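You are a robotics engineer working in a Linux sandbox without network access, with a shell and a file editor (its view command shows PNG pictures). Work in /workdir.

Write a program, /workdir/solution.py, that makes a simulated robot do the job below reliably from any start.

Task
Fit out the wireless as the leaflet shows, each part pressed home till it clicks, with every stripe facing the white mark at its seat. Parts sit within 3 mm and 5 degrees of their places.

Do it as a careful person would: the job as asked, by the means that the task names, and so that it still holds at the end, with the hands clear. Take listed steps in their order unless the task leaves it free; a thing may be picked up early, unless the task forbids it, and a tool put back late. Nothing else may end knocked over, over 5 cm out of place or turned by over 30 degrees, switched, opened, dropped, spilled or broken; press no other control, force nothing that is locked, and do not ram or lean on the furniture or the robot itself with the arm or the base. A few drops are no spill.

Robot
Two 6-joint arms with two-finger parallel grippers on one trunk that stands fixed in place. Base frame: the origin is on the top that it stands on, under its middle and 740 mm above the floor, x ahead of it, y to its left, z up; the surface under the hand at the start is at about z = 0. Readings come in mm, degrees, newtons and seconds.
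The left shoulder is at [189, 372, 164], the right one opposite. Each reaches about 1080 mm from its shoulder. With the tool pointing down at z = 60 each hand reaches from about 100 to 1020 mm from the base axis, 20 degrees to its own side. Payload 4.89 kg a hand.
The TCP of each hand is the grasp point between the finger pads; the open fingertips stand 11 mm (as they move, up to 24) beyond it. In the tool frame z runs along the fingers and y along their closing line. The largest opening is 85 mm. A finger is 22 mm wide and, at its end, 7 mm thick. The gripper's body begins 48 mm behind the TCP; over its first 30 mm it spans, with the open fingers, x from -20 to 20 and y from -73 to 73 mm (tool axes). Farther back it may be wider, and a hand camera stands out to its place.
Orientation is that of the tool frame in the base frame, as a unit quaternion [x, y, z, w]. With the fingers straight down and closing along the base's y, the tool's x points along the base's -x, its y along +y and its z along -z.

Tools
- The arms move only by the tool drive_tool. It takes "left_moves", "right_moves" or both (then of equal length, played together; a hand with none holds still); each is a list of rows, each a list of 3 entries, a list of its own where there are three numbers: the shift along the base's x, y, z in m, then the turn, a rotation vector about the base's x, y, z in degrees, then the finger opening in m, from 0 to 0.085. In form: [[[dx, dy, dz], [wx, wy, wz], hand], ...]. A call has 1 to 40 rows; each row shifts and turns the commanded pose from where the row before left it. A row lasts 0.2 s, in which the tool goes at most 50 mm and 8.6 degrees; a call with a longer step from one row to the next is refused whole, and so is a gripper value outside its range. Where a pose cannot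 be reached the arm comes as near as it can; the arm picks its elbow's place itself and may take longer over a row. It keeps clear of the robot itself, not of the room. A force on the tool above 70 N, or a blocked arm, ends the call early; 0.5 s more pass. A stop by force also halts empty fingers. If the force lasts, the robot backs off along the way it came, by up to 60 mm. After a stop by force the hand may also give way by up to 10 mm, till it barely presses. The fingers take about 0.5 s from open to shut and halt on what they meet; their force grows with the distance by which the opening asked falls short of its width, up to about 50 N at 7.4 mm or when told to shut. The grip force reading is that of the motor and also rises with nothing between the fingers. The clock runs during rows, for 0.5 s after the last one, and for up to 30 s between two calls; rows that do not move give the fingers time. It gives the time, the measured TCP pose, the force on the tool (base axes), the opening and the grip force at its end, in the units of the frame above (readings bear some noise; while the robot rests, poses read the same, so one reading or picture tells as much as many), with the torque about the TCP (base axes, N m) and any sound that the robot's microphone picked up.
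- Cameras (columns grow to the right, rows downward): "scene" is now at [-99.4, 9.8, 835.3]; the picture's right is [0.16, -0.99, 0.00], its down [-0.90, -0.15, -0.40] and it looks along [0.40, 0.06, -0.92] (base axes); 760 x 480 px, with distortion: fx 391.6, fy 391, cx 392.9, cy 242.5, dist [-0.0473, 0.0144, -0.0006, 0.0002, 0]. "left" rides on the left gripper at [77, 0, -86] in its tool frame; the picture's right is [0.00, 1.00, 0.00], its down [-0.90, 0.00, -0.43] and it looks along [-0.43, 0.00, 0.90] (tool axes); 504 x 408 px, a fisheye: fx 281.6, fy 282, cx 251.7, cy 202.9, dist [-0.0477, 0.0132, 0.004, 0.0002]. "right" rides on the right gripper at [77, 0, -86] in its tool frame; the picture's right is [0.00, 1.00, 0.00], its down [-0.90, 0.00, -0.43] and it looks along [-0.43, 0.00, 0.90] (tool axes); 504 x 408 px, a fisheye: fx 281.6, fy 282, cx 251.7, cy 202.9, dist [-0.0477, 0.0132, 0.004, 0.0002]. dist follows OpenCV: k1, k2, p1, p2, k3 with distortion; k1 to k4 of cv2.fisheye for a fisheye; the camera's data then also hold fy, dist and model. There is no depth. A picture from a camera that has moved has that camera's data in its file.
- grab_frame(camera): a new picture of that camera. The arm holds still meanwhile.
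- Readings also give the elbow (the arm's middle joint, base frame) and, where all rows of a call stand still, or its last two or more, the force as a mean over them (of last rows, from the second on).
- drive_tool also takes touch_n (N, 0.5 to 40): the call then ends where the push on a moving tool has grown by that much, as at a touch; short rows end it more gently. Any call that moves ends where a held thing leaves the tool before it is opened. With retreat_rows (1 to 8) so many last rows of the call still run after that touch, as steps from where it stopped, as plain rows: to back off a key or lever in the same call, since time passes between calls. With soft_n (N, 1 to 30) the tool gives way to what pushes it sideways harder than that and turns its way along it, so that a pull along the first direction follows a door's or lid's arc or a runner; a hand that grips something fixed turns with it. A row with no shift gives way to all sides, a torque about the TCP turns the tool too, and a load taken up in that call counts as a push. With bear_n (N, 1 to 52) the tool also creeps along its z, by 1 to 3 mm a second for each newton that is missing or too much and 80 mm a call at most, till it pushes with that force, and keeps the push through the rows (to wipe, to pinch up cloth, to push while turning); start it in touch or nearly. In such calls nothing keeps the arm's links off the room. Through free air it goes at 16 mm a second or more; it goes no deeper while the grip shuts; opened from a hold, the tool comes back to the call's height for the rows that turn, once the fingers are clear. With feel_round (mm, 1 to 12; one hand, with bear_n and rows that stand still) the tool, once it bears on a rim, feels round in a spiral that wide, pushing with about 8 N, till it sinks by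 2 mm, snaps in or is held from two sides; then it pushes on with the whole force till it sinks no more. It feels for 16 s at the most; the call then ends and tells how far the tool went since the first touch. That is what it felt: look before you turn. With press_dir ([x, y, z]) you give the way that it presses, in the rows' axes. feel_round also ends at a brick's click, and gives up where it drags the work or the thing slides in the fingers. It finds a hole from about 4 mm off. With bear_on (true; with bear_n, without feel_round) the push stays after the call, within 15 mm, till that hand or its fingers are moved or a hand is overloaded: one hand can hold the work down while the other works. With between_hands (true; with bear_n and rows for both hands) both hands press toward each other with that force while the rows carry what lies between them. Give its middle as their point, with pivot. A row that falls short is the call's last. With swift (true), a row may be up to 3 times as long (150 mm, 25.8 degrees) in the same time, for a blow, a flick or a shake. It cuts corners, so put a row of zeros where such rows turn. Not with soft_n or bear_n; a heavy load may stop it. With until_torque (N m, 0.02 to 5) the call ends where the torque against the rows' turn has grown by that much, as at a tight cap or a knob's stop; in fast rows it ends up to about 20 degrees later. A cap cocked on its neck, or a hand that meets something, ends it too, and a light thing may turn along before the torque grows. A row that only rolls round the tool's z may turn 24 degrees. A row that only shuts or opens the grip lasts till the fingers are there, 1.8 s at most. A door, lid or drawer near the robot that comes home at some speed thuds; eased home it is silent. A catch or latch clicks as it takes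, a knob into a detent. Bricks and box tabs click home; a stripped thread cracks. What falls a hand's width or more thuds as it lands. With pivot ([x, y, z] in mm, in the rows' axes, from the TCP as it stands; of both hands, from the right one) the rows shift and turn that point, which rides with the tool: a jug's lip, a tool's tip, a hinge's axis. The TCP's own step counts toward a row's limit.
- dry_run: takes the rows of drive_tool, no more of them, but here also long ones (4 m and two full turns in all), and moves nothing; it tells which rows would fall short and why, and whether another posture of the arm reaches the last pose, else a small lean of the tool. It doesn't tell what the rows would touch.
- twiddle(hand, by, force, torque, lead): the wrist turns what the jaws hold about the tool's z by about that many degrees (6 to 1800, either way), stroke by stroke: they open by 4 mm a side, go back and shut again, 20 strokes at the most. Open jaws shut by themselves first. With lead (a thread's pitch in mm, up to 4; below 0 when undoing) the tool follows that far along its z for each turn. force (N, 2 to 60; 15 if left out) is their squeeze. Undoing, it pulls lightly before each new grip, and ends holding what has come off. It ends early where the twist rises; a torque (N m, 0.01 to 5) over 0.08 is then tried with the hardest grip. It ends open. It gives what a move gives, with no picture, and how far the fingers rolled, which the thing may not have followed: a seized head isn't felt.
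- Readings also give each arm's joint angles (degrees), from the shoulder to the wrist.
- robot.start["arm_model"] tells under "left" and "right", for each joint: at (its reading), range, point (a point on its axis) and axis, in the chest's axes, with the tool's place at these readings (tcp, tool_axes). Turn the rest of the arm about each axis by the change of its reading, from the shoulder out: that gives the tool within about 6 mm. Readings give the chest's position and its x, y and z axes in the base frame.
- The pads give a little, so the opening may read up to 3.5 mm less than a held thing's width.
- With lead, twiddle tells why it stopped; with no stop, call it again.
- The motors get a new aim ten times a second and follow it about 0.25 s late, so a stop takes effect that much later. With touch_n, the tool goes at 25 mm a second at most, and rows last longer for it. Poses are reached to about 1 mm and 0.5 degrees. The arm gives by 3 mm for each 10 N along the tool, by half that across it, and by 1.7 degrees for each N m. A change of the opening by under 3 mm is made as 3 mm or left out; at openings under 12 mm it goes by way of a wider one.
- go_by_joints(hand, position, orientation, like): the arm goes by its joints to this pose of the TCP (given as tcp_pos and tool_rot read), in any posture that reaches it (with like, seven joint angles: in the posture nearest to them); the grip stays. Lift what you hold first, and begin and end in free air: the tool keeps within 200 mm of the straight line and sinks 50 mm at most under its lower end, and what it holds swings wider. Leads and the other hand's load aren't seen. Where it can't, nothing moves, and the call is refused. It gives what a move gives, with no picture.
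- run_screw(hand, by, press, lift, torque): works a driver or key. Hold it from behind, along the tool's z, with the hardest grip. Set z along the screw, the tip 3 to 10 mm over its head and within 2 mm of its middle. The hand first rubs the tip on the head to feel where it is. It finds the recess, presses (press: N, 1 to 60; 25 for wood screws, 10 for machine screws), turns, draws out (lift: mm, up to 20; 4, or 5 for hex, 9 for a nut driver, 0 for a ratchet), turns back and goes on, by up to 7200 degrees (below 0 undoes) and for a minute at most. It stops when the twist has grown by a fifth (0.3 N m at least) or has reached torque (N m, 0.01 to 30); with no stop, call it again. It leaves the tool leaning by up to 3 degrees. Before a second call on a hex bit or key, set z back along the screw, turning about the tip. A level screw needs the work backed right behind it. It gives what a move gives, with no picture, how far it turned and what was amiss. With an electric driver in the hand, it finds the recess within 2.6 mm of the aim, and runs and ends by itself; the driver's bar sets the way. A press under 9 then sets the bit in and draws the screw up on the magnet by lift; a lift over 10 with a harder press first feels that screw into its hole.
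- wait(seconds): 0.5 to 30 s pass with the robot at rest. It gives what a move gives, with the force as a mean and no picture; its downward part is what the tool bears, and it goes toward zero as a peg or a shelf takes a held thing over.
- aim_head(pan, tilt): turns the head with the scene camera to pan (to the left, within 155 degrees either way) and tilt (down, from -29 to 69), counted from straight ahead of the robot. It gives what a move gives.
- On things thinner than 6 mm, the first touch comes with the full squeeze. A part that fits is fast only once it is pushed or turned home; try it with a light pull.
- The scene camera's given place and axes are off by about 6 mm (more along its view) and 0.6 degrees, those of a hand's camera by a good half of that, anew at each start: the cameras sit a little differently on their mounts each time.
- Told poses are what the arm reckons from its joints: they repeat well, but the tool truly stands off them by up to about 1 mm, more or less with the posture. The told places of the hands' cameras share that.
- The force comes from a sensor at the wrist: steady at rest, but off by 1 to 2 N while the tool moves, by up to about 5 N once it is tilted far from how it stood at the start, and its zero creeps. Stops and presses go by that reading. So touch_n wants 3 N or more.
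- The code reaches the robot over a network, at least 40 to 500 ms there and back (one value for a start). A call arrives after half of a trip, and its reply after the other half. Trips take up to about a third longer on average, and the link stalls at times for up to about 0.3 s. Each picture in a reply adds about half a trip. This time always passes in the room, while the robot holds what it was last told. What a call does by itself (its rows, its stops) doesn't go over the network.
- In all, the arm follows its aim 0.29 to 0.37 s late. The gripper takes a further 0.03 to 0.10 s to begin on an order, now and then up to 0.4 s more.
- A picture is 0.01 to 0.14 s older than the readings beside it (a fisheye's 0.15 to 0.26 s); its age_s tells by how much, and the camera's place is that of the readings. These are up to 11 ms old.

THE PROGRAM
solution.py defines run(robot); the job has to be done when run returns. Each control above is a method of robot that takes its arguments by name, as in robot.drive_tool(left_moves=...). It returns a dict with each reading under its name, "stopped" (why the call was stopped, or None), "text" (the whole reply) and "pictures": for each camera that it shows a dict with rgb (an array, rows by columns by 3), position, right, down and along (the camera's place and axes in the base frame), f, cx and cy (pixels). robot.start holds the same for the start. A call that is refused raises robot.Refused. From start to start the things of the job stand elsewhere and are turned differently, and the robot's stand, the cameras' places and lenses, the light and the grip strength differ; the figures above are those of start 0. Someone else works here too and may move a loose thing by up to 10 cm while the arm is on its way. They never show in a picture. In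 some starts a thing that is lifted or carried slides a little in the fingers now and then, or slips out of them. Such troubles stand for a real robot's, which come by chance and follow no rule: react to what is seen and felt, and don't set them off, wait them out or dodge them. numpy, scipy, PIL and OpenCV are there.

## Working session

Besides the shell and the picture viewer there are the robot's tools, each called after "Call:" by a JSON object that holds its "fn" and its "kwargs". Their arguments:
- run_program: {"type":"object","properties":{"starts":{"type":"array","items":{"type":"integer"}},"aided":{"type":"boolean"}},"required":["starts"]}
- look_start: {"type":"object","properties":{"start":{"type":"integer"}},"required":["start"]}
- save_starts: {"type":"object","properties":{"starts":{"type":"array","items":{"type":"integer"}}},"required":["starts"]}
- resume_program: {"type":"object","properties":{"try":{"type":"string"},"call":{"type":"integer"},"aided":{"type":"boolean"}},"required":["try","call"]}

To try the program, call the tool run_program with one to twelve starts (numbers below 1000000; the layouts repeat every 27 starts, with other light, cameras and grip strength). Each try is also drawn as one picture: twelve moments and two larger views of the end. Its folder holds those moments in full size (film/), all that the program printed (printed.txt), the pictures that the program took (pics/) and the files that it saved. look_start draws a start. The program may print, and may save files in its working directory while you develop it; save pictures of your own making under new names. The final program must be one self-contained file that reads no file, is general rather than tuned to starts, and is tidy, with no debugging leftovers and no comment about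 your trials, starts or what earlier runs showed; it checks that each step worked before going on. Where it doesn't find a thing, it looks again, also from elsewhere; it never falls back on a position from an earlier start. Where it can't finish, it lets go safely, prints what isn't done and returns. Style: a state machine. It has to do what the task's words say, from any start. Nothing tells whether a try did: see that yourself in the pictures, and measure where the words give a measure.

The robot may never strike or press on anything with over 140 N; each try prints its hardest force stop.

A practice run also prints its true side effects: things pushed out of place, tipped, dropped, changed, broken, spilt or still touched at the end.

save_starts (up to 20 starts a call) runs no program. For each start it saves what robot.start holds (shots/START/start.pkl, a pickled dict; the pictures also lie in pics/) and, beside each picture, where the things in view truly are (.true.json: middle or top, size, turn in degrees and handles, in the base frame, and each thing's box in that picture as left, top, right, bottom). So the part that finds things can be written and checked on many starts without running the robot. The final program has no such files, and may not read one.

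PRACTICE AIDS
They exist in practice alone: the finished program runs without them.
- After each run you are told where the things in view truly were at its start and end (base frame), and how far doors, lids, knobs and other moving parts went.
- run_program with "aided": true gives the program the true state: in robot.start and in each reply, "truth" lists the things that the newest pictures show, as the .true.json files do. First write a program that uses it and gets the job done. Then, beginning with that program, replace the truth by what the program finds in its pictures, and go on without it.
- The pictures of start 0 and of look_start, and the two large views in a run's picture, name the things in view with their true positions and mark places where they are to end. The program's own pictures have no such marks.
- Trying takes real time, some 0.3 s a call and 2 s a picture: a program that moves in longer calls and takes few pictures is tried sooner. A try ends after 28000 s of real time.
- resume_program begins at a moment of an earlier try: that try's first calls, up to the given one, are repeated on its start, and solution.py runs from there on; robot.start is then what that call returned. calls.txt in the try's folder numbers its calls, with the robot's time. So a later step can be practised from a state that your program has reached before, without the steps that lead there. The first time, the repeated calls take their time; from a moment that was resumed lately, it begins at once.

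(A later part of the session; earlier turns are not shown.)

```bash
cd /workdir && cat src/m_job.py
```

```text
# ---------------------------------------------------------------- the job

@dataclass
class Step:
    """A part and its seat, as the leaflet shows them."""
    kind: Kind
    place: str
    foot: tuple  # where the part's foot ends, in the case's frame
    entry: float  # how far above that it first meets its seat
    fetches: Part = None  # if the step is only to bring this part nearer

    @property
    def seat(self):
        return shift(self.foot)


def plug_step(kind, place, socket):
    return Step(kind, place, (*SOCKETS[socket], SOCKET_TOP - BASE_LOW), BASE_LOW)


STEPS = [plug_step(RED, "V1", 0), plug_step(GOLD, "V2", 1), plug_step(GREY, "V3", 2),
         plug_step(BLUE, "V5", 4), plug_step(CLEAR, "V4", 3),
         plug_step(GREEN, "LONG", 5), plug_step(ORANGE, "MEDIUM", 6),
         Step(CAN, "LONG", (*SOCKETS[5], PLATE), 67), Step(CAN, "MEDIUM", (*SOCKETS[6], PLATE), 67),
         Step(DIAL, "its shaft", (*SHAFTS[0], 54), 12),
         Step(KNOB, "VOLUME", (*SHAFTS[1], 54), 12), Step(KNOB, "TONE", (*SHAFTS[2], 54), 12)]
MOST_TROUBLES = 10  # for one step
IN_SEAT = 4.5  # a part that comes this near to its seat has surely gone in
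MAYBE_IN_SEAT = 9.5  # one that is stopped up to here may have, if it has slid down in the fingers
DETENT = 1.5  # how far above its seat a part stands before the click
KEY_PLAY = 15.7  # how far a plug turns to each side in its socket before the click
KEY_DOUBT = 1.5  # how far off the feel of one end of that play may be


class Job:
    """The state machine: each state is a method that returns the next one."""

    def __init__(self, robot):
        self.bench = Bench()
        self.body = Body(robot, self.bench)
        self.lookout = Lookout(self.body, self.bench)
        self.bench.parts = [Part(step.kind) for step in STEPS]
        self.to_do, self.done, self.fetched = list(STEPS), [], []
        self.step = self.part = self.hold = self.arm = self.grip = None
        self.last_seen = self.seat_tool = self.free_force = self.trouble = self.stuck = None
        self.only_moving = self.surely_in = self.has_swung = False
        self.troubles = self.searches = self.moves = self.misses = 0
        self.empty_places, self.fallen = [], set()  # places where a part was not; kinds that may rest in any way

    def run(self):
        state = self.start
        while state:
            try:
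                state = state()
            except (Trouble, self.body.robot.Refused) as trouble:
                print(f"{state.__name__}: {trouble}")
                self.troubles += 1
                if isinstance(trouble, Lost):
                    self.lose_part()
                self.trouble, self.stuck = trouble, state
                state = self.finish if self.troubles > MOST_TROUBLES + 5 else self.recover

    # -- getting to know the bench

    def start(self):
        for arm in self.body.arms:
            self.bench.make_room_for(arm.balls()[0])
            self.body.glide(arm, shift(Z * (SURVEY_HEIGHT - arm.pose[2, 3])) @ arm.pose)
        return self.survey

    def survey(self):
        bench = self.bench
        views = self.lookout.tour()
        score, (x, y, yaw) = Map(views, PLATE, WHOLE_BENCH, 5).best(CASE_PATTERN, 15, np.arange(0, 360, 8))
        if score < 0.5:
            raise Trouble("the case was not found")
        bench.case = upright([x, y, 0], yaw)
        bench.find_fixtures(views, FIXTURES[:1])
        bench.unexplored = bench.unexplored[LEAFLET in bench.fixtures:]
        views += self.lookout.calibrate()
        bench.find_fixtures(views, FIXTURES)
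        bench.find_parts(views, WITHIN_REACH, bench.parts)
        bench.unexplored = bench.unexplored[:-1]
        return self.plan_ahead

    def plan_ahead(self):
        """Seated valves may bar an arm's swing; a part that would then be hard to reach is fetched first."""
        bench, arms = self.bench, self.body.arms
        for arm in arms:
            arm.find_stop([solid for step in STEPS for solid in step.kind.solids(bench.case @ step.seat)])
        for step, part in zip(STEPS, bench.parts):
            if part.pose is not None and part not in self.fetched and max(arm.stop for arm in arms) > JOINT_LOW[0]:
                above = frame(part.middle, -Z) @ spins([0, 90])
                if not any(arm.at_ease(arm.reach(above), 8).any() for arm in arms):
                    self.to_do.insert(0, replace(step, fetches=part))
                    self.fetched.append(part)
        return self.next_step

    def next_step(self):
        if not self.to_do:
            return self.finish
        self.step = step = self.to_do.pop(0)
        self.troubles = self.searches = self.moves = self.misses = 0
        self.empty_places, self.has_swung = [], False
        self.body.forget_shunned()
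        self.body.left.caution = self.body.right.caution = 0.0
        if step.kind is CAN and not step.fetches and step.place not in [coil.place for coil in self.done]:
            return self.next_step
        seat = transform(self.bench.case, step.foot)
        self.part = step.fetches or min((part for part in self.bench.loose_parts() if part.kind is step.kind),
                                        key=lambda part: part.distance(seat) + 2000 * (part.pose is None))
        self.last_seen = seat if self.part.pose is None else self.part.middle
        return self.approach

    def lose_part(self):
        if self.part.pose is not None:
            self.last_seen = self.part.middle
            self.empty_places.append(cylinder(shift(self.last_seen), -30, 30, 25))
        self.part.pose = None

    def note_fall(self, point):
        """The part may have come to rest in any way, somewhere round this point."""
        self.part.pose = self.part.seat = self.hold = None
        self.last_seen, self.searches = point, 0
        self.fallen.add(self.part.kind)

    def search(self):
        """Looks for the part round where it was last seen, and after that all over the bench."""
        bench, lookout, self.searches = self.bench, self.lookout, self.searches + 1
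        if self.searches % 2:
            target, area = np.append(self.last_seen[:2], PLATE), area_round(self.last_seen, 230)
            views = [lookout.view_of(target, [290])]
            self.check_case(views[0])
            bench.find_parts_near(views[0], self.last_seen, 230, self.empty_places)
            views += lookout.views_round(target, 290) if self.part.kind in self.fallen else []
        else:
            self.raise_hands()
            views, area = lookout.tour(), WITHIN_REACH
            lookout.find_case_again()
            bench.find_fixtures(views, FIXTURES)
            bench.find_parts(views, area, bench.loose_parts(), self.empty_places)
            if self.part.pose is None:
                self.fallen.add(self.part.kind)
        if self.part.kind in self.fallen:
            lookout.find_fallen(self.part, views, area, self.empty_places)
        if not self.searches % 2:
            self.empty_places = []
            if self.part.pose is None:
                raise Trouble(f"the {self.part.kind.name} was not found")
        return self.approach

    def check_case(self, view):
        """Makes sure of the case's place. Returns whether it is where it was."""
        stayed = self.lookout.case_stayed(view, self.hold.kind.solids(self.hold.place) if self.hold else ())
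        if not stayed:
            self.lookout.find_case_again()
        return stayed

    # -- picking up

    @property
    def hover(self):
        """How far above its seat a part clears all that stands on the case."""
        tops = [part.seat[2, 3] + part.kind.length for part in self.bench.parts if part.seat is not None]
        return max(tops + [SOCKET_TOP + 20]) + 32 - self.step.foot[2]

    def seatings(self, arm, held, width, any_yaw, gap=2.0):
        """Tool poses that seat a part which is held so, and the cost of each."""
        tools = self.bench.case @ self.step.seat @ spins(range(0, 360, 10) if any_yaw else [0]) @ inverse(held)
        return tools, seat_costs(arm, self.bench, tools, width, self.hover, gap)

    def can_seat(self, arm, grip, any_yaw, gap=2.0):
        """Whether the arm can seat a part that it holds so, even if that turns out to be turned a little."""
        helds = inverse(grip.tool) @ spins([0] if any_yaw else [0, -6, 6])
        return all(np.isfinite(self.seatings(arm, held, grip.width, any_yaw, gap)[1]).any() for held in helds)

    def plan_pick(self):
        """An arm and a grip that lead on to the seat, or else ones that bring the part into the open."""
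        part, kind, arms = self.part, self.part.kind, self.body.arms
        best = partial(plan_pick, bench=self.bench, part=part, favoured=self.grip)
        if self.step.fetches or part.mouth_unknown or part.toppled:
            plan = None
        elif kind.lies:
            givers = [arm for arm in arms if self.can_seat(arm.other, top_grip(kind, 0), True)]
            plan = givers and best(givers, grips=pick_grips(kind, True, self.has_swung))
        else:
            seats, grips = partial(self.can_seat, any_yaw=not kind.striped), pick_grips(kind, True)
            plan = best(arms, grips=grips, useful=partial(seats, gap=6.0)) or best(arms, grips=grips, useful=seats)
        self.only_moving = not plan
        if plan:
            return plan
        grips = turning_grips(part) if part.toppled else pick_grips(kind, False)
        for gap in (2.0, -1.5, -5.0):
            plan = plan or best(arms, grips=grips, least_gap=gap)
        if not plan:
            self.body.forget_shunned()
            raise Lost(f"no grip on the {kind.name}")
        return plan

    def go_over_part(self):
        """Brings a hand over the part, for the best grip to which there is a way."""
        for _ in range(4):
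            self.arm, self.grip = self.plan_pick()
            goal = self.part.pose @ self.grip.tool
            self.body.set_opening(self.arm, self.grip.opening)
            with contextlib.suppress(NoWay):
                return self.body.travel(self.arm, goal @ shift(-Z * APPROACH), rest=3, then=goal)
        raise NoWay(f"no free way to the {self.part.kind.name}")

    def approach(self):
        """Has a close look at the part from where its grip begins; in case of doubt, also from above."""
        bench, part = self.bench, self.part
        if part.pose is None:
            return self.search
        if part.mouth_unknown and not (self.step.fetches or part.astray):
            self.lookout.find_mouth(part)
        self.go_over_part()
        view = self.body.look(self.arm)
        if part not in bench.find_parts_near(view, part.middle) or not part.shows_in(view, SURELY):
            if part not in bench.find_parts_near(self.lookout.view_of(part.middle, [280]), part.middle):
                raise Lost(f"the {part.kind.name} is not where it was")
            self.go_over_part()
        return self.grasp

    def grasp(self):
        body, part, kind = self.body, self.part, self.part.kind
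        was_only_moving = self.only_moving
        arm, grip = self.plan_pick()
        goal = part.pose @ grip.tool
        above = goal @ shift(-Z * APPROACH)
        move, rotvec = np.linalg.norm(difference(arm.pose, above), axis=1)
        if arm is not self.arm or move > 45 or rotvec > 35 or self.only_moving > was_only_moving:
            self.moves += 1
            if self.moves > 3:
                self.moves = 0
                raise Trouble(f"the {kind.name} is seen at another place each time")
            return self.approach
        body.set_opening(arm, grip.opening)
        body.glide(arm, above)
        body.glide(arm, goal @ shift(-Z * 45), rest=1)
        if body.feel(arm, goal, 6) and np.linalg.norm(arm.pose[:3, 3] - goal[:3, 3]) > 3:
            self.miss(arm, goal, f"a finger met something beside the {kind.name}")
        self.hold = take(body, arm, kind, grip, not kind.lies)
        if self.hold is None:
            self.miss(arm, goal, f"the fingers missed the {kind.name}")
        self.last_seen, part.pose = part.middle, None
        body.glide(arm, above, rest=3)
        if self.look_at_hold() < PLAINLY and kind.lies:
            body.glide(arm, shift(Z * 50) @ above)
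            return self.find_in_hand
        return self.carry_on()

    def miss(self, arm, goal, why):
        """A grip has failed: it is not tried again, and each third time the part is looked for elsewhere."""
        arm.shunned.append(joint_angles(arm.hand, goal)[0])
        self.misses += 1
        raise Trouble(why) if self.misses % 3 else Lost(why)

    def carry_on(self):
        """The state that comes next for a part in the hand."""
        hold = self.hold
        if self.only_moving:
            return self.lay_down
        if not hold.kind.lies:
            return self.come_over_seat
        if not hold.from_top:
            return self.pass_to_top
        return self.measure if angle_between(hold.pose[:3, 2], -Z) < 15 else self.pass_back

    def look_at_hold(self):
        """Has the hand's own camera tell how it holds the part. Returns how plainly it shows."""
        hold, view = self.hold, self.body.look(self.hold.arm)
        if hold.kind.lies:
            return hold.refit([view], (1, 1, 4, 3, 3), np.outer([-12, 12, -24, 24], Z))
        score = hold.refit([view], (1.5, 1.5, 0.7, 0.5, 0.5), np.outer([-6, 6], hold.pose[0, :3]))
        if hold.kind is DIAL:
            hold.pose = inverse(hold.arm.pose) @ dial_turned(view, hold.place)[0]
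        return score

    def find_in_hand(self):
        axis = self.hold.pose[:3, 2]
        find_in_hand(self.body, self.hold)
        self.has_swung |= angle_between(self.hold.pose[:3, 2], axis) > 20
        return self.carry_on()

    # -- from hand to hand

    def pass_part(self, grips, to_top):
        giver = self.hold.arm
        self.hold = pass_on(self.body, self.hold, grips, to_top)
        self.body.glide(giver, giver.pose @ shift(-Z * APPROACH), rest=1)

    def pass_to_top(self):
        """The other hand takes the part by its top; if the stripe is known, so that it can seat it."""
        hold, taker = self.hold, self.hold.arm.other
        side = bearing(inverse(hold.pose)[:3, 2])
        grips = [top_grip(hold.kind, side + roll) for roll in range(0, 360, 30)]
        for grip, roll in zip(grips, range(0, 360, 30)):
            grip.cost = 4 * abs(np.cos(np.radians(roll)))
        if hold.stripe_known:
            grips = [grip for grip in grips if self.can_seat(taker, grip, False)]
        self.pass_part(grips, True)
        return self.measure

    def pass_back(self):
        """The other hand takes the part by its foot, so that it can be taken anew or laid down."""
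        kind, ways = self.hold.kind, itertools.product(range(0, 360, 30), (False, True))
        self.pass_part([cross_grip(kind, foot_height(kind), side, flip) for side, flip in ways], False)
        return self.lay_down if self.only_moving or self.troubles > MOST_TROUBLES else self.pass_to_top

    def measure(self):
        measure(self.body, self.hold)
        self.body.forget_shunned()
        return self.come_over_seat

    def lay_down(self):
        """Lays the part on free wood."""
        body, hold, arm = self.body, self.hold, self.hold.arm
        if hold.from_top and hold.kind.lies:
            return self.pass_back
        places = plan_resting(arm, self.bench, hold.kind, hold.pose)
        body.travel_to_any((arm, shift(Z * APPROACH) @ place @ inverse(hold.pose)) for place in places)
        body.feel(arm, shift(-Z * (APPROACH + 6)) @ arm.pose, 4)
        self.part.pose, self.hold = hold.kind.resting(*hold.kind.place_of(hold.place)), None
        self.part.mouth_known = False
        let_go(body, arm, 16)
        body.glide(arm, arm.pose @ shift(-Z * APPROACH))
        body.forget_shunned()
        self.troubles += 1
        if self.step.fetches or self.troubles > MOST_TROUBLES:
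            return self.next_step
        if not hold.kind.lies:
            self.note_fall(self.part.middle)
        return self.approach

    def set_down(self):
        """Lowers the part by feel, however it sits in the hand, and lets it go; if there is a way, on free wood."""
        body, arm, solids = self.body, self.hold.arm, self.bench.solids()
        tools = free_places(self.bench) @ frame(Z * 160, -Z)
        q = arm.reach(tools, -140)
        roomy = in_order(arm.travel_cost(q), lambda batch: arm.fits(q[batch], solids, TRANSIT_GAP))
        with contextlib.suppress(NoWay):
            body.travel_to_any((arm, tools[i]) for i in roomy)
        body.feel(arm, shift(-Z * arm.pose[2, 3]) @ arm.pose, 4)
        self.note_fall(arm.pose[:3, 3].copy())
        let_go(body, arm, 16)
        self.raise_hands()
        return self.approach if self.troubles <= MOST_TROUBLES else self.next_step

    # -- seating

    def come_over_seat(self):
        body, hold, arm = self.body, self.hold, self.hold.arm
        tools, costs = self.seatings(arm, hold.pose, hold.width, not hold.kind.striped)
        if not np.isfinite(costs).any():
            self.troubles += 1
            return self.pass_back if hold.kind.lies else self.lay_down
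        self.seat_tool = inverse(self.bench.case) @ tools[costs.argmin()]
        body.travel(arm, self.over_seat(self.hover), rest=3, then=self.over_seat(0))
        if not self.check_case(body.look(arm)):
            self.troubles += 1
            return self.come_over_seat if self.troubles <= MOST_TROUBLES else self.recover
        return self.lower

    def over_seat(self, height):
        return shift(Z * height) @ self.bench.case @ self.seat_tool

    def height_over_seat(self):
        return self.hold.arm.pose[2, 3] - self.over_seat(0)[2, 3]

    def lower(self):
        """Lowers the part by feel till it stands in its seat."""
        body, arm, name, entry = self.body, self.hold.arm, self.hold.kind.name, self.step.entry
        if body.feel(arm, self.over_seat(entry + 12), 7):
            raise Trouble(f"the {name} met something above its seat")
        body.run_rows(arm, [], rest=1)
        if not self.lookout.case_stayed(body.look(arm), self.hold.kind.solids(self.hold.place)) and self.troubles < 2:
            raise Trouble("the case is not where it was")
        body.settle(arm, self.over_seat(entry + 12))
        body.heard, self.free_force, self.surely_in = "", arm.force, False
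        for _ in range(3):
            height = self.height_over_seat()
            body.feel(arm, shift(-Z * (height + 4)) @ arm.pose, 5)
            print('touch at', round(self.height_over_seat(), 1), arm.force, body.heard)  # DEV
            if body.clicked() or not IN_SEAT < self.height_over_seat() < height - 1:
                break
        if body.clicked():
            return self.press
        on_rim = self.height_over_seat() > (MAYBE_IN_SEAT if self.hold.kind.lies else IN_SEAT)
        return self.feel_round if on_rim else self.align

    def feel_round(self):
        """Feels for the seat round where the part has met its rim."""
        body, arm, height = self.body, self.hold.arm, self.height_over_seat()
        body.run_rows(arm, [], rest=3, bear_n=10, feel_round=6, press_dir=[0, 0, -1])
        print('felt', round(self.height_over_seat(), 1), np.round(arm.pose[:2, 3] - self.over_seat(0)[:2, 3], 1), body.heard)  # DEV
        if body.clicked():
            return self.press
        if self.hold.kind is CAN and self.height_over_seat() > self.step.entry - 5:
            self.only_moving = True  # it may be the wrong way up, so it is laid down and looked at anew
        if self.height_over_seat() > MAYBE_IN_SEAT:
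            raise Trouble(f"the {self.hold.kind.name} does not go in")
        self.surely_in = self.height_over_seat() < height - 5
        return self.align

    def align(self):
        """Turns the stripe to the mark; after the click that can't be done."""
        self.surely_in |= self.height_over_seat() < IN_SEAT or self.hold.kind is CAN
        if self.hold.kind.striped:
            self.body.ease_off(self.hold.arm, self.free_force)
            return self.centre_key if self.hold.kind.plugs else self.turn_dial
        return self.press

    def centre_key(self):
        """Feels how far the plug's key lets it turn to each side, and turns it to the middle of that play."""
        body, arm = self.body, self.hold.arm
        axis, start, solids = transform(self.bench.case, self.step.foot), arm.pose, self.bench.solids()
        axis[:2] += (arm.pose - self.over_seat(0))[:2, 3]

        def turned():
            return difference(start, arm.pose)[1][2]

        middles, middle = [], 0.0
        for way in (1, -1):
            turns = spins(middle + way * np.array([0, 7, 14, 21]))
            q = joint_angles(arm.hand, shift(axis) @ turns @ shift(-axis) @ start)
            if not np.all(np.ptp(q, 0) < 60) or not arm.fits(q, solids, 1.0, hand_balls(arm.width)).all():
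                continue
            if not body.swivel(arm, axis, middle + 9 * way - turned(), 3.0, rest=1, until_torque=0.3):
                body.swivel(arm, axis, -4 * way, rest=2)
            if body.swivel(arm, axis, 15 * way, 0.4, rest=1, until_torque=0.3):
                raise Trouble(f"the {self.hold.kind.name}'s key is not in its keyway")
            middles.append(turned() - way * KEY_PLAY)
            middle, self.surely_in = np.mean(middles), True
            print('key', round(turned(), 1), np.round(arm.force - self.free_force, 1))  # DEV
        print('keymid', round(middle, 1))  # DEV
        if middles and np.ptp(middles) > 9:
            raise Trouble(f"the {self.hold.kind.name} has turned in the fingers")
        doubt = KEY_DOUBT / max(len(middles), 1)
        body.swivel(arm, axis, middle - np.clip(middle, -doubt, doubt) - turned(), rest=3)
        return self.press

    def bear_on_skirt(self):
        """Takes the dial anew with the fingertips on its skirt; if it slid under the push, it would also roll."""
        body, hold, arm = self.body, self.hold, self.hold.arm
        place = hold.place
        place[2, 3] = self.step.foot[2] + DETENT
        lowest = bounds(place_balls(arm.pose, hand_balls(hold.width)))[0][0, 2]
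        let_go(body, arm, 6)
        body.run_rows(arm, [(Z * (place[2, 3] + SKIRT - 1 - lowest) / 3, np.zeros(3))] * 3, rest=1)
        body.set_opening(arm, 0)
        hold.pose = inverse(arm.pose) @ place
        arm.load = hold.kind.balls(hold.pose)
        print('skirt', round(lowest - place[2, 3] - SKIRT, 1), np.round(arm.force - self.free_force, 1), body.heard)  # DEV

    def turn_dial(self):
        """Turns the dial on its shaft till the hand's camera shows its stripe at the mark."""
        if self.surely_in:
            self.bear_on_skirt()
        for _ in range(4):
            self.look_at_hold()
            off = wrap(bearing(self.bench.case[:3, 0]) - bearing(self.hold.place[:3, 0]))
            print('align', round(off, 1))  # DEV
            if abs(off) < 1.2 or self.body.clicked():
                return self.press
            self.body.swivel(self.hold.arm, self.hold.place[:3, 3], off, rest=3)
        raise Trouble("the dial does not turn to its mark")

    def press(self):
        """Presses the part home and lets it go."""
        body, arm = self.body, self.hold.arm
        if not body.push_home(arm, self.free_force, 2.5) and not self.surely_in:
            raise Shifted(f"the {self.hold.kind.name} does not click")
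        self.part.seat, self.hold, self.arm = self.step.seat, None, arm
        let_go(body, arm, RELEASE)
        body.glide(arm, shift(Z * 85) @ arm.pose, rest=1)
        return self.inspect if body.clicked() else self.tamp

    def tamp(self):
        """Presses on the top of a part that stands in its seat, with the fingers shut."""
        body, arm, kind = self.body, self.arm, self.part.kind
        tools, costs = self.seatings(arm, inverse(frame(Z * (kind.length + fingertip(0) + 12), -Z)), 0, True)
        above = tools[costs.argmin()]
        body.set_opening(arm, 0)
        body.travel(arm, shift(Z * 40) @ above)
        body.feel(arm, shift(-Z * 18) @ above, 5)
        body.push_home(arm, self.free_force, 6.0)
        body.glide(arm, shift(Z * 60) @ above)
        body.set_opening(arm, 40)
        return self.inspect

    def inspect(self):
        """Checks the click, the seat and the stripe. A part that has neither clicked nor shows there has fallen."""
        name, turned = self.part.kind.name, self.look_at_seat()
        if not self.body.clicked():
            if turned is None:
                self.note_fall(transform(self.bench.case, self.step.foot))
                raise Trouble(f"the {name} is not in its seat")
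            print(f"Not done: the {name} has not clicked at {self.step.place}")
        if turned is not None and abs(turned) > 5:
            print(f"Not done: the {name}'s stripe is {abs(turned):.0f} degrees off its mark")
        self.done.append(self.step)
        return self.plan_ahead

    def look_at_seat(self):
        """Looks at the seated part, if possible from the side of its mark.

        Returns by how much its stripe is off the mark, or None if no view shows the part there.
        """
        kind, part = self.part.kind, self.part
        for sides in ((0, -20, 20), (-50, 50), (120, 180, 240)):
            pose = self.bench.case @ part.seat
            leans = (50, 40, 25) if kind.lies else (10, 20, 30)
            sights = np.concatenate([leaning(lean, bearing(-pose[:3, 1]) + np.array(sides)) for lean in leans])
            try:
                view = self.lookout.view_of(transform(pose, Z * min(35, kind.length)), [190, 230], sights,
                                            np.repeat([0, 300, 900], len(sides)))
            except NoWay:
                continue
            self.check_case(view)
            pose = self.bench.case @ part.seat
            fitted, share = fit_outline(kind, [(view, WORLD)], pose, (1, 1, 3, 1, 1))
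            print('inspect', kind.name, round(share, 2), np.round((inverse(pose) @ fitted)[:3, 3], 1), round(stripe_off(kind, view, fitted), 1))  # DEV
            if share > 0.3:
                return stripe_off(kind, view, fitted)
        return None

    # -- when something goes wrong, and at the end

    def raise_hands(self):
        """Draws each hand that stands low back along its fingers, or straight up from the case."""
        for arm in self.body.arms:
            if solid_gap(arm.balls()[:, ALL_LINKS:], self.bench.solids())[0] < TRANSIT_GAP:
                near_case = case_solids(self.bench.case)[0].distance(arm.pose[:3, 3] * [1, 1, 0]) < 0
                self.body.glide(arm, shift(Z * self.hover if near_case else -arm.pose[:3, 2] * APPROACH) @ arm.pose)

    def recover(self):
        body, hold = self.body, self.hold
        body.run_rows(body.left, [], rest=2)
        if hold and not len(hold.arm.load):
            self.note_fall(hold.kind.middle(hold.place))
        for arm in body.arms:
            if self.stuck in (self.measure, self.find_in_hand):  # the next look is to have another background
                arm.shunned.append(arm.q)
            if arm.opening == 0 and not (self.hold and self.hold.arm is arm):
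                let_go(body, arm, 12 if arm.width > 10 else 40)
        if self.step is None:
            return self.survey if self.troubles <= MOST_TROUBLES else self.finish
        self.raise_hands()
        if self.hold is None and self.troubles > MOST_TROUBLES:
            return self.next_step
        if self.part.seat is not None:
            return self.inspect if body.clicked() else self.tamp
        if self.hold is None:
            return self.approach
        if isinstance(self.trouble, Shifted) and self.troubles <= MOST_TROUBLES:
            return self.find_in_hand if hold.kind.lies else self.lay_down
        if self.troubles > MOST_TROUBLES + 2 or isinstance(self.trouble, NoWay) and self.stuck == self.lay_down:
            return self.set_down
        fell_short = any(arm.caution for arm in body.arms)
        no_pass = isinstance(self.trouble, NoWay) and self.stuck == self.pass_to_top and not fell_short
        if self.troubles > MOST_TROUBLES or self.troubles % 3 == 0 or no_pass:
            return self.lay_down
        if not hold.kind.lies:
            self.look_at_hold()
        return self.carry_on()

    def finish(self):
        """Sets down what is still held, takes the hands clear and tells what is not done."""
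        try:
            if self.hold:
                self.set_down()
            self.raise_hands()
            for arm in self.body.arms:
                with contextlib.suppress(NoWay):
                    self.body.travel(arm, shift(Z * max(SURVEY_HEIGHT - arm.pose[2, 3], 0)) @ arm.pose)
        except (Trouble, self.body.robot.Refused) as trouble:
            print(f"finish: {trouble}")
        for step in STEPS:
            if step not in self.done:
                print(f"Not done: {step.kind.name} at {step.place}")
        return None


def run(robot):
    Job(robot).run()
```

```bash
cd /workdir && cat src/l_hands.py src/j_grips.py
```

```text
# ---------------------------------------------------------------- holding a part

PADS = 14.0  # how far beyond the TCP the pads hold a part
SHOWN_ROLLS = np.array([-120.0, 0.0, 120.0])
SIDE_ANGLES = np.arange(-80.0, 81.0)


@dataclass
class Hold:
    """A part in a hand, with its pose in the tool's frame."""
    arm: Arm
    kind: Kind
    pose: np.ndarray
    width: float
    from_top: bool
    stripe_known: bool = False
    just_found: bool = False  # whether it has been looked at from all round since it last gave trouble

    @property
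    def place(self):
        return self.arm.pose @ self.pose

    def swung(self, sightings):
        """The likeliest poses that the part may have taken by swinging between the pads and sliding in them.

        There is one for each angle among them, since clear glass tells little by its colour.
        """
        held_at = transform(inverse(self.pose), Z * PADS)[2]
        turns = np.array([turn(Y * angle) for angle in range(-90, 91, 10)]) @ shift(-self.pose[:3, 3]) @ self.pose
        poses = np.concatenate([shift(Z * depth) @ turns @ shift(-Z * (held_at + slide))
                                for depth in (PADS, PADS + 8) for slide in (-16, -8, 0, 8, 16)])
        off_palm = ball_gap(place_balls(poses, self.kind.balls(WORLD)), hand_balls(self.width)[None, -PALM:]) > 12
        order = np.argsort(-colour_fits(self.kind, sightings, poses))
        order = order[off_palm[order]]
        by_angle = order[np.unique(order % len(turns), return_index=True)[1]]
        return poses[np.union1d(order[:10], by_angle)]

    def put(self, pose):
        self.pose, self.arm.load = pose, self.kind.balls(pose)

    def refit(self, views, slack, shifts=()):
        """Corrects the pose by views of the held part, trying it shifted too. Returns how plainly they show it."""
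        guesses = [self.pose] + [self.pose @ shift(by) for by in shifts]
        score, pose = best_fit(self.kind, [(view, self.arm.pose) for view in views], guesses, slack)
        print('  refit', round(score, 2))  # DEV
        if score > FAINTLY:
            self.put(pose)
        return score


def take(body, arm, kind, grip, from_top):
    """Shuts the hand on a part. Returns the hold, or None if the fingers don't stand at its width."""
    body.set_opening(arm, 0)
    if abs(arm.width - grip.width + 1) > 4:
        return None
    pose = inverse(grip.tool)
    pose[1, 3] = 0
    arm.load = kind.balls(pose)
    return Hold(arm, kind, pose, arm.width, from_top)


def let_go(body, arm, spare):
    arm.load = NO_BALLS
    body.set_opening(arm, arm.width + spare)


def pass_on(body, hold, grips, to_top):
    """Passes the part to the other hand, which takes it with one of the grips. Returns the new hold."""
    giver, taker, kind = hold.arm, hold.arm.other, hold.kind
    for place, grip in itertools.islice(plan_pass(giver, body.bench, hold.pose, grips, taker if to_top else giver), 5):
        try:
            body.set_opening(taker, grip.opening)
            body.travel(giver, place @ inverse(hold.pose))
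            body.travel(taker, place @ grip.tool @ shift(-Z * APPROACH), rest=3, keep_other=True)
            break
        except NoWay:
            continue
    else:
        raise NoWay("the hands can't meet")
    trusted, hold.just_found = hold.just_found, False
    if hold.refit([body.look(giver), body.look(taker)], (3, 3, 4, 4, 4)) < PLAINLY and not trusted:
        raise Shifted(f"the {kind.name} is not plainly seen in the hand")
    goal = hold.place @ grip.tool
    body.glide(taker, goal @ shift(-Z * 50), rest=0)
    if body.feel(taker, goal, 7):
        body.glide(taker, goal @ shift(-Z * APPROACH))
        raise Shifted("the hands touched")
    body.settle(taker, goal)
    new = take(body, taker, kind, grip, to_top)
    if new is None:
        body.set_opening(taker, grip.opening)
        body.glide(taker, goal @ shift(-Z * APPROACH))
        raise Shifted(f"the other hand did not get the {kind.name}")
    new.stripe_known = hold.stripe_known
    let_go(body, giver, 22)
    return new


def side_sights(bench, place):
    """Lines of sight across a pose's z to its origin, with a cost for those that have no plain wood behind it."""
    target = place[:3, 3]
    sights = np.concatenate([leaning(lean, range(0, 360, 24)) for lean in (12, 28, 44, 60)])
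    across = np.abs(angle_between(sights, place[:3, 2]) - 90)
    sights, across = sights[across < 28], across[across < 28]
    behind = np.stack([target + sights * ((z - target[2]) / sights[:, 2:]) for z in (0, 50)], 1)
    clutter = solid_gap(np.insert(behind, 3, 0, 2), bench.solids()[1:] + TRUNK, 50.0)
    return sights, 12 * across + 8 * (50 - np.maximum(clutter, 0))


def present(body, arm, beyond, distances):
    """Brings a hand to where it can be rolled all round, and the other camera to look at the point so far beyond it.

    Returns the rolls at which to look, the nearest first.
    """
    bench, solids = body.bench, body.bench.solids()
    tools, costs = meeting_poses(bench, arm)
    tools = np.concatenate([[arm.pose], tools[::6] @ frame(Z * (beyond + 35), -Z)])
    q, costs, rolls = arm.reach(tools), np.append(-1000.0, costs[::6]), np.arange(-150, 151, 30)

    def rolled(posture):
        return np.column_stack([np.tile(posture[:5], (len(rolls), 1)), rolls])

    def test(batch):
        return np.array([arm.fits(rolled(q[i]), solids, 15).all() for i in batch])

    for i in itertools.islice(in_order(costs + arm.travel_cost(q), test, 200), 6):
        hand, turns = hand_balls(arm.width), tool_poses(arm.hand, rolled(q[i]))
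        outer = np.concatenate([hand[-PALM:], hand[:-PALM:5]])
        swept = np.concatenate([arm.balls(q[i:i + 1], hand)[0], *place_balls(turns, outer)])
        held = np.concatenate(place_balls(turns, arm.load))
        target = tools[i] @ shift(Z * beyond)
        sights, extras = side_sights(bench, target)
        if not len(sights):
            continue
        goals = first(4, body.viewpoints([arm.other], target[:3, 3], distances, sights, extras, swept, held))
        try:
            if goals and i > 0:
                body.travel(arm, tools[i])
            body.travel_to_any(goals, keep_other=True)
            return SHOWN_ROLLS[::-1] if arm.roll > 0 else SHOWN_ROLLS
        except NoWay:
            continue
    raise NoWay("the other camera can't get a look at the part")


def find_in_hand(body, hold):
    """Finds the pose of a part that may have swung between the pads, by views from all round."""
    arm, kind, sightings = hold.arm, hold.kind, []
    balls = kind.balls(hold.pose)
    arm.load = np.array([[0, 0, PADS, np.max(np.linalg.norm(balls[:, :3] - Z * PADS, axis=1) + balls[:, 3])]])
    try:
        for roll in present(body, arm, PADS + 20, [220, 260]):
            body.roll(arm, roll)
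            sightings.append((body.look(arm.other), arm.pose))
        score, pose = best_fit(kind, sightings, [hold.pose, *hold.swung(sightings)], (4, 4, 6, 6, 6))
        print('  found', round(score, 2), round(angle_between(pose[:3, 2], hold.pose[:3, 2])))  # DEV
        if score < FAINTLY:
            raise Trouble(f"the {kind.name} is not seen in the hand")
        hold.pose, hold.just_found = pose, True
    finally:
        arm.load = kind.balls(hold.pose) if len(arm.load) else NO_BALLS


@dataclass
class Sighting:
    """A held part as one view shows it: its pose and the eye in the tool's frame, and the shades round its base."""
    pose: np.ndarray
    eye: np.ndarray
    facing: float
    shades: np.ndarray


def sight_held(body, hold, roll):
    body.roll(hold.arm, roll)
    view, tool = body.look(hold.arm.other), hold.arm.pose
    guesses = [hold.pose @ shift(Z * along) for along in (0, -4, 4)]
    score, pose = best_fit(hold.kind, [(view, tool)], guesses, (3, 3, 3, 3, 3))
    print('  sight', round(score, 2))  # DEV
    if score < FAINTLY:
        raise Shifted(f"the {hold.kind.name} is not where it should be in the hand")
    facing = bearing(transform(inverse(tool @ pose), view.eye))
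    shades = shade_round(view, tool @ pose, facing + SIDE_ANGLES)
    return Sighting(pose, transform(inverse(tool), view.eye), facing, shades)


def agreed_pose(kind, sightings):
    """The pose that sightings from all round agree on.

    Each tells only where the axis lies across its line of sight, and all share an error of the other arm.
    """
    ends = []
    for height in (0.0, kind.hold):
        points = np.array([transform(each.pose, Z * height) for each in sightings])
        across = unit(np.cross(Z, np.array([each.eye for each in sightings]) - points))[:, :2]
        rows, seen = np.column_stack([across, np.ones(len(points))]), np.sum(across * points[:, :2], 1)
        ends.append(np.array([*np.linalg.lstsq(rows, seen, rcond=None)[0][:2], np.median(points[:, 2])]))
    return frame(ends[0], ends[1] - ends[0], sightings[0].pose[:3, 0])


def measure(body, hold):
    """Finds how a part sits in the grip on its top, and where its stripe is, while the hand rolls it round."""
    arm, kind = hold.arm, hold.kind
    rolls = present(body, arm, kind.hold - foot_height(kind) - 12, [150, 180])
    sightings = [sight_held(body, hold, roll) for roll in rolls]
    hold.pose = agreed_pose(kind, sightings)
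    if kind.striped:
        gloss = np.median([each.shades for each in sightings], 0)
        stripes = [stripe_in(each.shades - gloss) for each in sightings]
        best = int(np.argmax([contrast for _, contrast in stripes]))
        dull = 60 + np.argmin(np.convolve(gloss, np.ones(25), "same")[60:101] + 0.02 * np.abs(np.arange(-20, 21)))
        roll = np.clip(wrap(rolls[best] + stripes[best][0] - dull), -168, 168)
        sightings.append(sight_held(body, hold, roll))
        expected = stripes[best][0] - wrap(roll - rolls[best])
        begin = int(np.clip(expected - 28, 0, len(SIDE_ANGLES) - 57))
        index, contrast = stripe_in(sightings[-1].shades[begin:begin + 57])
        index += begin
        print('stripes', np.round(stripes, 2).tolist(), 'expected', round(expected, 1), 'seen', round(index, 1), round(contrast, 2))  # DEV
        if contrast < 0.3 or abs(index - expected) > 12:
            raise Trouble(f"the {kind.name}'s stripe was not made out")
        pose = agreed_pose(kind, sightings)
        stripe = sightings[-1].pose[:3, :3] @ heading(sightings[-1].facing + SIDE_ANGLES[0] + index)
        hold.pose, hold.stripe_known = frame(pose[:3, 3], pose[:3, 2], np.cross(pose[:3, 2], stripe)), True
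    arm.load = kind.balls(hold.pose)


# ---------------------------------------------------------------- choosing grips and places

APPROACH = 70.0  # the straight way along the fingers to a grip
RELEASE = 8.0  # how much the fingers open to let a seated part go
ALL_ROUND = spins(range(0, 360, 6))


@dataclass
class Grip:
    """A way to hold a part: the tool's pose in the part's frame, and the hand's opening on the way there."""
    tool: np.ndarray
    width: float
    opening: float
    cost: float = 0.0


def cross_grip(kind, height, side, flip=False, pitch=0.0, depth=10.0):
    """The fingers come from this side of the part and reach past its axis by depth."""
    width = kind.width_at(height - 10, height + 10)
    tips = frame(Z * height, -heading(side), Z if flip else -Z) @ turn(Y * pitch) @ shift(Z * depth)
    tool = tips @ shift(-Z * fingertip(width))
    return Grip(tool, width, width + 22, 4 * flip + 0.25 * abs(pitch) + 1.6 * (10 - depth))


def top_grip(kind, roll, pitch=0.0):
    """The fingers come from the part's top; a pitch turns the hand about the middle of what they hold."""
    width = kind.width_at(kind.hold - 22, kind.hold + 12)
    tool = frame(Z * (kind.hold - 16), -Z, heading(roll)) @ turn(Y * pitch) @ shift(-Z * (16 + 0.15 * abs(pitch)))
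    return Grip(tool, width, width + 20, 0.8 * abs(pitch))


def foot_height(kind):
    """Where a part is best held crosswise."""
    return 23.0 if kind.plugs else 17.0


@lru_cache(3)
def pick_grips(kind, top_free, balanced=False):
    """The grips for a part that rests on the bench; with top_free, those that leave its top to the other hand.

    They favour its foot; without top_free, or if balanced, its middle.
    """
    if kind.lies:
        best, grips = foot_height(kind) if top_free and not balanced else kind.length / 2, []
        heights = np.arange(foot_height(kind) - 6, kind.hold - 36, 6) if top_free else np.arange(15, kind.hold - 4, 8)
        sides, pitches = (0, -12, 12, -24, 24), (0, -15, 15, -30, 30, -45, 45)
        for height, side, *rest in itertools.product(heights, sides, (False, True), pitches, (10, 5)):
            grips.append(cross_grip(kind, height, side, *rest))
            grips[-1].cost += 0.4 * abs(side) + (0.6 if top_free else 0.15) * abs(height - best)
    else:
        grips = [top_grip(kind, roll, pitch) for roll in range(0, 360, 10) for pitch in (0, -12, 12, -24, 24, -36, 36)]
    return with_openings(grips)


def with_openings(grips):
    """Each of the grips, with the hand opened wide and, for tight places, less so."""
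    spares = [(22, 0, 0), (12, 0, 4), (12, -3, 6), (12, 3, 6), (6, 0, 10)]  # opening beyond the width, offset, cost
    return [Grip(grip.tool @ shift(Y * aside), grip.width, grip.width + spare, grip.cost + cost)
            for grip in grips for spare, aside, cost in spares]


def landings(kind, held):
    """Poses at the origin in which a held part can be set down, the best first; if need be it touches with an edge."""
    for slope in (0, -12, 12, -24, 24, -36, 36) if kind.lies else (0, -15, -30, -42, kind.side_lean - 90):
        poses = kind.resting(0, 0, 0, slope) @ ALL_ROUND
        yield poses[np.argmin((poses @ inverse(held))[:, 2, 2])]


def turning_grips(part):
    """The grips across a toppled part that lean so far that the hand can set it down turned toward its usual rest."""
    kind, grips = part.kind, []
    heights = [SKIRT / 2] if kind is DIAL else kind.length / 2 + np.array([0, -4, 4])
    for height, *rest in itertools.product(heights, (False, True), range(-75, 76, 15), (10, 5, 2)):
        grip = cross_grip(kind, height, 0, *rest)
        for landing in landings(kind, inverse(grip.tool)):
            tool, left = landing @ grip.tool, kind.askew(landing)
            lowest = bounds(place_balls(tool, hand_balls(grip.width)))[0][0, 2]
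            if left < kind.askew(part.pose) - 40 and lowest > 1.5 and angle_between(tool[:3, 2], -Z) < 50:
                grips += [replace(grip, tool=spin @ grip.tool, cost=grip.cost + left) for spin in ALL_ROUND[::3]]
                break
    return with_openings(grips)


def plan_pick(arms, bench, part, grips, useful=None, least_gap=2.0, favoured=None):
    """The arm and the grip that take a resting part best, or None; useful(arm, grip) may rule some out."""
    tools = part.pose @ np.array([grip.tool for grip in grips])
    solids = bench.solids(but=[part])
    floor, others, own = solids[:1], solids[1:], part.kind.solids(part.pose)
    options = [(arm, arm.reach(tools, APPROACH)) for arm in arms]
    costs = [grip.cost - 4 * (grip is favoured) for grip in grips]
    costs = np.concatenate([arm.travel_cost(q) / 100 + costs for arm, q in options])
    order = np.argsort(costs)[:np.isfinite(costs).sum()]
    best_cost, best = np.inf, None
    for begin in range(0, len(order), 200):
        batch = order[begin:begin + 200]
        if costs[batch[0]] > best_cost:
            break
        chosen = batch % len(grips)
        opened = np.array([hand_balls(grips[i].opening) for i in chosen])
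        shut = np.array([hand_balls(grips[i].width) for i in chosen])
        for balls in (opened, shut):
            balls[..., :3] = balls[..., :3] @ tools[chosen, :3, :3].transpose(0, 2, 1) + tools[chosen, None, :3, 3]
        gap = np.minimum(solid_gap(opened, others, 12.0), solid_gap(opened, own, 12.0) + 4)
        good = (gap > least_gap) & (solid_gap(shut, floor) > 1.5)
        for i, (arm, q) in enumerate(options):
            tried = good & (batch // len(grips) == i)
            if tried.any():
                good[tried] = arm.spare_room(arm.balls(q[chosen[tried]], hand_balls(0)), solids) > 0
        total = np.where(good, costs[batch] + 0.5 * np.maximum(9 - gap, 0) ** 2, np.inf)
        for k in np.argsort(total):
            if total[k] >= best_cost:
                break
            (arm, _), grip = options[batch[k] // len(grips)], grips[chosen[k]]
            way = arm.reach(tools[chosen[k]] @ np.array([shift(-Z * back) for back in (0, 12, 30, APPROACH)]))
            hand = hand_balls(grip.opening)
            if arm.fits(way, solids, min(least_gap, 1.0), hand).all():
                cost = total[k] + max(12 - arm.room_to_robot(arm.balls(way, hand)).min(), 0)
                if cost < best_cost and (not useful or useful(arm, grip)):
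                    best_cost, best = cost, (arm, grip)
    return best


def seat_costs(arm, bench, tools, width, hover, least_gap):
    """The cost of each of the tool poses over a seat; infinite where the arm can't come down to it from the hover."""
    solids, hand = bench.solids(), hand_balls(width + RELEASE)
    q = [arm.reach(shift(Z * height) @ tools) for height in (0, hover / 3, hover)]
    good = np.abs(q[0] - q[2]).max(1) < 60
    for postures in q:
        good[good] = ~np.isnan(postures[good, 0])
        if good.any():
            good[good] = arm.fits(postures[good], solids, least_gap, hand)
    costs = np.full(len(tools), np.inf)
    if good.any():
        gap = solid_gap(place_balls(tools[good], hand), solids, 15.0)
        costs[good] = arm.travel_cost(q[2][good]) + 60 * (15 - gap)
    return costs


def meeting_poses(bench, upper):
    """Poses in mid-air for a part whose top leans toward the upper arm, and what speaks against each."""
    places = np.array(list(itertools.product((230, 310, 390), range(-300, 301, 100), (120, 180, 250))), float)
    places = places[solid_gap(np.insert(places, 3, 0, 1)[:, None], bench.solids(), 99.0) > 65]
    axes = np.concatenate([-leaning(lean, upper.side * np.array([50, 70, 90, 115, 140])) for lean in (30, 45, 60)])
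    turns = (np.array([frame(0 * Z, axis) for axis in axes])[:, None] @ spins(range(0, 360, 20))).reshape(-1, 4, 4)
    poses = np.tile(turns, (len(places), 1, 1))
    poses[:, :3, 3] = np.repeat(places, len(turns), 0)
    over_case = case_solids(bench.case)[0].distance(poses[:, :3, 3] * [1, 1, 0]) < 50
    return poses, 2 * poses[:, 2, 3] + 500 * over_case + 5 * np.abs(angle_between(poses[:, :3, 2], Z) - 45)


def plan_pass(giver, bench, held, grips, upper):
    """Ways to pass a part on: its pose in mid-air and the taker's grip, the best first."""
    taker, solids = giver.other, bench.solids()
    giving = place_balls(inverse(held), np.concatenate([hand_balls(giver.width), hand_balls(giver.width + 22)]))
    backs = np.array([shift(-Z * back) for back in (0, 20, 45)])
    gaps = [ball_gap(place_balls(grip.tool @ backs, hand_balls(grip.opening)), giving).min() for grip in grips]
    grips = [(grip, 30 * grip.cost + 60 * max(12 - gap, 0)) for grip, gap in zip(grips, gaps) if gap > 3]
    if not grips:
        return
    poses, costs = meeting_poses(bench, upper)
    tools = poses @ inverse(held)
    q = giver.reach(tools, APPROACH)
    keep = ~np.isnan(q[:, 0]) & (tools[:, 2, 2] < -0.4)
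    poses, q, costs = poses[keep], q[keep], costs[keep] + giver.travel_cost(q[keep])
    taking = np.concatenate([taker.reach(poses @ grip.tool, APPROACH) for grip, _ in grips])
    total = np.concatenate([costs + cost for _, cost in grips]) + taker.travel_cost(taking)
    total[np.concatenate([poses @ grip.tool for grip, _ in grips])[:, 2, 2] > -0.4] = np.inf
    hand, apart = hand_balls(grips[0][0].opening), ARMS_GAP + max(giver.caution, taker.caution)

    def test(batch):
        gives, takes = q[batch % len(q)], taking[batch]
        good = giver.fits(gives, solids, TRANSIT_GAP) & taker.fits(takes, solids, TRANSIT_GAP, hand)
        if good.any():
            a, b = giver.balls(gives[good]), taker.balls(takes[good], hand)
            backed = [arm.reach(tool_poses(arm.hand, at[good]) @ shift(-Z * APPROACH))
                      for arm, at in ((giver, gives), (taker, takes))]
            good[good] = ((np.minimum(ball_gap(a[:, :ALL_LINKS], b), ball_gap(a, b[:, :ALL_LINKS])) > apart)
                          & giver.fits(backed[0], solids, 15) & taker.fits(backed[1], solids, 15, hand))
        return good

    for i in in_order(total, test, 4000):
        yield poses[i % len(q)], grips[i // len(q)][0]


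def free_places(bench):
    """Upright poses on the most open stretches of wood, turned all ways."""
    places = grid(np.arange(200, 481, 35), np.arange(-450, 451, 35), 20).reshape(-1, 3)
    room = solid_gap(np.insert(places, 3, 0, 1)[:, None], bench.solids()[1:] + TRUNK, 110.0)
    places = places[np.argsort(0.05 * np.abs(places[:, 1]) - room)[:12]]
    return np.array([upright([x, y, 0], yaw) for x, y, _ in places for yaw in range(0, 360, 30)])


def plan_resting(arm, bench, kind, held):
    """Poses on free wood where the arm can lay a part down, the best first."""
    places, solids, hand = free_places(bench), bench.solids(), hand_balls(arm.width + 16)
    for landing in landings(kind, held):
        poses = places @ landing
        tools = poses @ inverse(held)
        q = arm.reach(tools, APPROACH)
        gaps = solid_gap(place_balls(tools, np.concatenate([hand, arm.load])), solids[1:], 50.0)
        q[gaps < 10] = np.nan
        for i in in_order(arm.travel_cost(q) - 40 * gaps, lambda batch: arm.fits(q[batch], solids, 1.0, hand)):
            yield poses[i]
```

```bash
cd /workdir && cat runs/038_start148/printed.txt; ls runs/038_start148 runs/038_start148/pics | head -150; wc -l runs/038_start148/calls.txt
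```

```text
pass_to_top: the clear valve is not plainly seen in the hand
pass_to_top: the hands touched
pass_to_top: the hands touched
pass_to_top: the hands touched
pass_to_top: the hands touched
pass_to_top: the hands touched
pass_to_top: the hands touched
pass_to_top: the hands touched
pass_to_top: the hands touched
pass_to_top: the hands touched
pass_to_top: the hands touched
Not done: clear valve at V4
runs/038_start148:
calls.txt
film
film.png
pics
printed.txt
solution.py

runs/038_start148/pics:
000_left.json
000_left.png
000_right.json
000_right.png
000_scene.json
000_scene.png
003_left.json
003_left.png
004_right.json
004_right.png
007_left.json
007_left.png
009_right.json
009_right.png
013_right.json
013_right.png
016_left.json
016_left.png
018_left.json
018_left.png
021_right.json
021_right.png
024_right.json
024_right.png
027_left.json
027_left.png
030_right.json
030_right.png
032_right.json
032_right.png
036_left.json
036_left.png
041_left.json
041_left.png
046_left.json
046_left.png
050_right.json
050_right.png
053_right.json
053_right.png
058_right.json
058_right.png
063_left.json
063_left.png
070_left.json
070_left.png
075_left.json
075_left.png
076_right.json
076_right.png
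087_left.json
087_left.png
089_left.json
089_left.png
091_left.json
091_left.png
094_left.json
094_left.png
096_right.json
096_right.png
100_right.json
100_right.png
121_right.json
121_right.png
125_right.json
125_right.png
131_right.json
131_right.png
137_right.json
137_right.png
138_left.json
138_left.png
148_right.json
148_right.png
150_right.json
150_right.png
153_right.json
153_right.png
155_right.json
155_right.png
158_left.json
158_left.png
162_left.json
162_left.png
180_left.json
180_left.png
184_left.json
184_left.png
190_left.json
190_left.png
195_left.json
195_left.png
196_right.json
196_right.png
206_left.json
206_left.png
208_left.json
208_left.png
210_left.json
210_left.png
212_left.json
212_left.png
216_right.json
216_right.png
219_right.json
219_right.png
236_right.json
236_right.png
240_right.json
240_right.png
246_right.json
246_right.png
250_right.json
250_right.png
251_left.json
251_left.png
261_right.json
261_right.png
263_right.json
263_right.png
265_right.json
265_right.png
267_right.json
267_right.png
271_left.json
271_left.png
274_left.json
274_left.png
292_left.json
292_left.png
296_right.json
296_right.png
302_right.json
302_right.png
306_right.json
306_right.png
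307_left.json
307_left.png
313_left.json
313_left.png
316_left.json
749 runs/038_start148/calls.txt
```

```bash
cd /workdir && sed -n 285,420p runs/038_start148/calls.txt | cut -c1-170; cat mont.py
```

```text
285 635.3 s drive_tool
286 637.0 s drive_tool
287 639.5 s drive_tool
288 641.2 s drive_tool
289 641.5 s grab_frame
290 644.3 s drive_tool
291 644.6 s grab_frame
292 647.6 s drive_tool
293 647.8 s grab_frame
294 651.4 s drive_tool
295 660.4 s drive_tool
296 664.0 s drive_tool
297 667.2 s drive_tool
298 667.4 s grab_frame
299 667.8 s grab_frame
300 669.1 s drive_tool
301 671.4 s drive_tool
302 673.0 s drive_tool
303 674.3 s drive_tool
304 677.1 s drive_tool
305 678.8 s drive_tool
306 681.3 s drive_tool
307 683.1 s drive_tool
308 683.2 s grab_frame
309 686.1 s drive_tool
310 686.3 s grab_frame
311 689.2 s drive_tool
312 689.4 s grab_frame
313 692.9 s drive_tool
314 701.8 s drive_tool
315 705.5 s drive_tool
316 708.5 s drive_tool
317 708.7 s grab_frame
318 709.0 s grab_frame
319 710.5 s drive_tool
320 712.6 s drive_tool
321 714.1 s drive_tool
322 715.4 s drive_tool
323 718.2 s drive_tool
324 719.9 s drive_tool
325 722.3 s drive_tool
326 724.0 s drive_tool
327 724.2 s grab_frame
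328 727.0 s drive_tool
329 727.2 s grab_frame
330 730.2 s drive_tool
331 730.5 s grab_frame
332 733.7 s drive_tool
333 742.6 s drive_tool
334 746.3 s drive_tool
335 749.4 s drive_tool
336 749.6 s grab_frame
337 749.9 s grab_frame
338 751.4 s drive_tool
339 753.7 s drive_tool
340 755.4 s drive_tool
341 756.7 s drive_tool
342 759.3 s drive_tool
343 761.0 s drive_tool
344 763.5 s drive_tool
345 765.2 s drive_tool
346 765.4 s grab_frame
347 768.1 s drive_tool
348 768.4 s grab_frame
349 771.3 s drive_tool
350 771.6 s grab_frame
351 774.9 s drive_tool
352 783.8 s drive_tool
353 787.5 s drive_tool
354 790.6 s drive_tool
355 790.8 s grab_frame
356 791.1 s grab_frame
357 792.4 s drive_tool
358 794.6 s drive_tool
359 796.1 s drive_tool
360 797.4 s drive_tool
361 800.3 s drive_tool
362 802.0 s drive_tool
363 804.5 s drive_tool
364 806.2 s drive_tool
365 806.4 s grab_frame
366 809.4 s drive_tool
367 809.6 s grab_frame
368 812.6 s drive_tool
369 812.8 s grab_frame
370 816.1 s drive_tool
371 825.0 s drive_tool
372 828.6 s drive_tool
373 831.8 s drive_tool
374 831.9 s grab_frame
375 832.2 s grab_frame
376 833.5 s drive_tool
377 835.6 s drive_tool
378 837.1 s drive_tool
379 838.5 s drive_tool
380 841.3 s drive_tool
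381 843.0 s drive_tool
382 845.5 s drive_tool
383 847.2 s drive_tool
384 847.5 s grab_frame
385 850.3 s drive_tool
386 850.5 s grab_frame
387 853.5 s drive_tool
388 853.7 s grab_frame
389 857.1 s drive_tool
390 866.0 s drive_tool
391 869.8 s drive_tool
392 872.9 s drive_tool
393 873.1 s grab_frame
394 873.4 s grab_frame
395 874.8 s drive_tool
396 876.9 s drive_tool
397 878.4 s drive_tool
398 879.7 s drive_tool
399 882.8 s drive_tool
400 884.5 s drive_tool
401 887.0 s drive_tool
402 888.7 s drive_tool
403 888.9 s grab_frame
404 891.7 s drive_tool
405 891.8 s grab_frame
406 894.8 s drive_tool
407 895.0 s grab_frame
408 898.3 s drive_tool
409 907.2 s drive_tool
410 910.9 s drive_tool
411 914.0 s drive_tool
412 914.2 s grab_frame
413 914.5 s grab_frame
414 915.9 s drive_tool
415 918.0 s drive_tool
416 919.5 s drive_tool
417 920.8 s drive_tool
418 923.6 s drive_tool
419 925.2 s drive_tool
420 927.8 s drive_tool
import sys,glob
from PIL import Image, ImageDraw
def mont(files,out,cols=3,scale=1.0,rot=True,crop=None):
    ims=[]
    for f in files:
        im=Image.open(f).convert('RGB')
        if rot and 'scene' not in f: im=im.rotate(180)
        if crop: im=im.crop(crop)
        if scale!=1: im=im.resize((int(im.width*scale),int(im.height*scale)),Image.LANCZOS)
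        ImageDraw.Draw(im).text((3,3),f.split('/')[-1][:-4],fill=(0,255,0))
        ims.append(im)
    w=max(i.width for i in ims);h=max(i.height for i in ims)
    W=Image.new('RGB',(w*min(cols,len(ims)),h*((len(ims)+cols-1)//cols)))
    for i,im in enumerate(ims): W.paste(im,((i%cols)*w,(i//cols)*h))
    W.save(out)
if __name__=='__main__':
    mont(sys.argv[4:],sys.argv[1],int(sys.argv[2]),float(sys.argv[3]))
```

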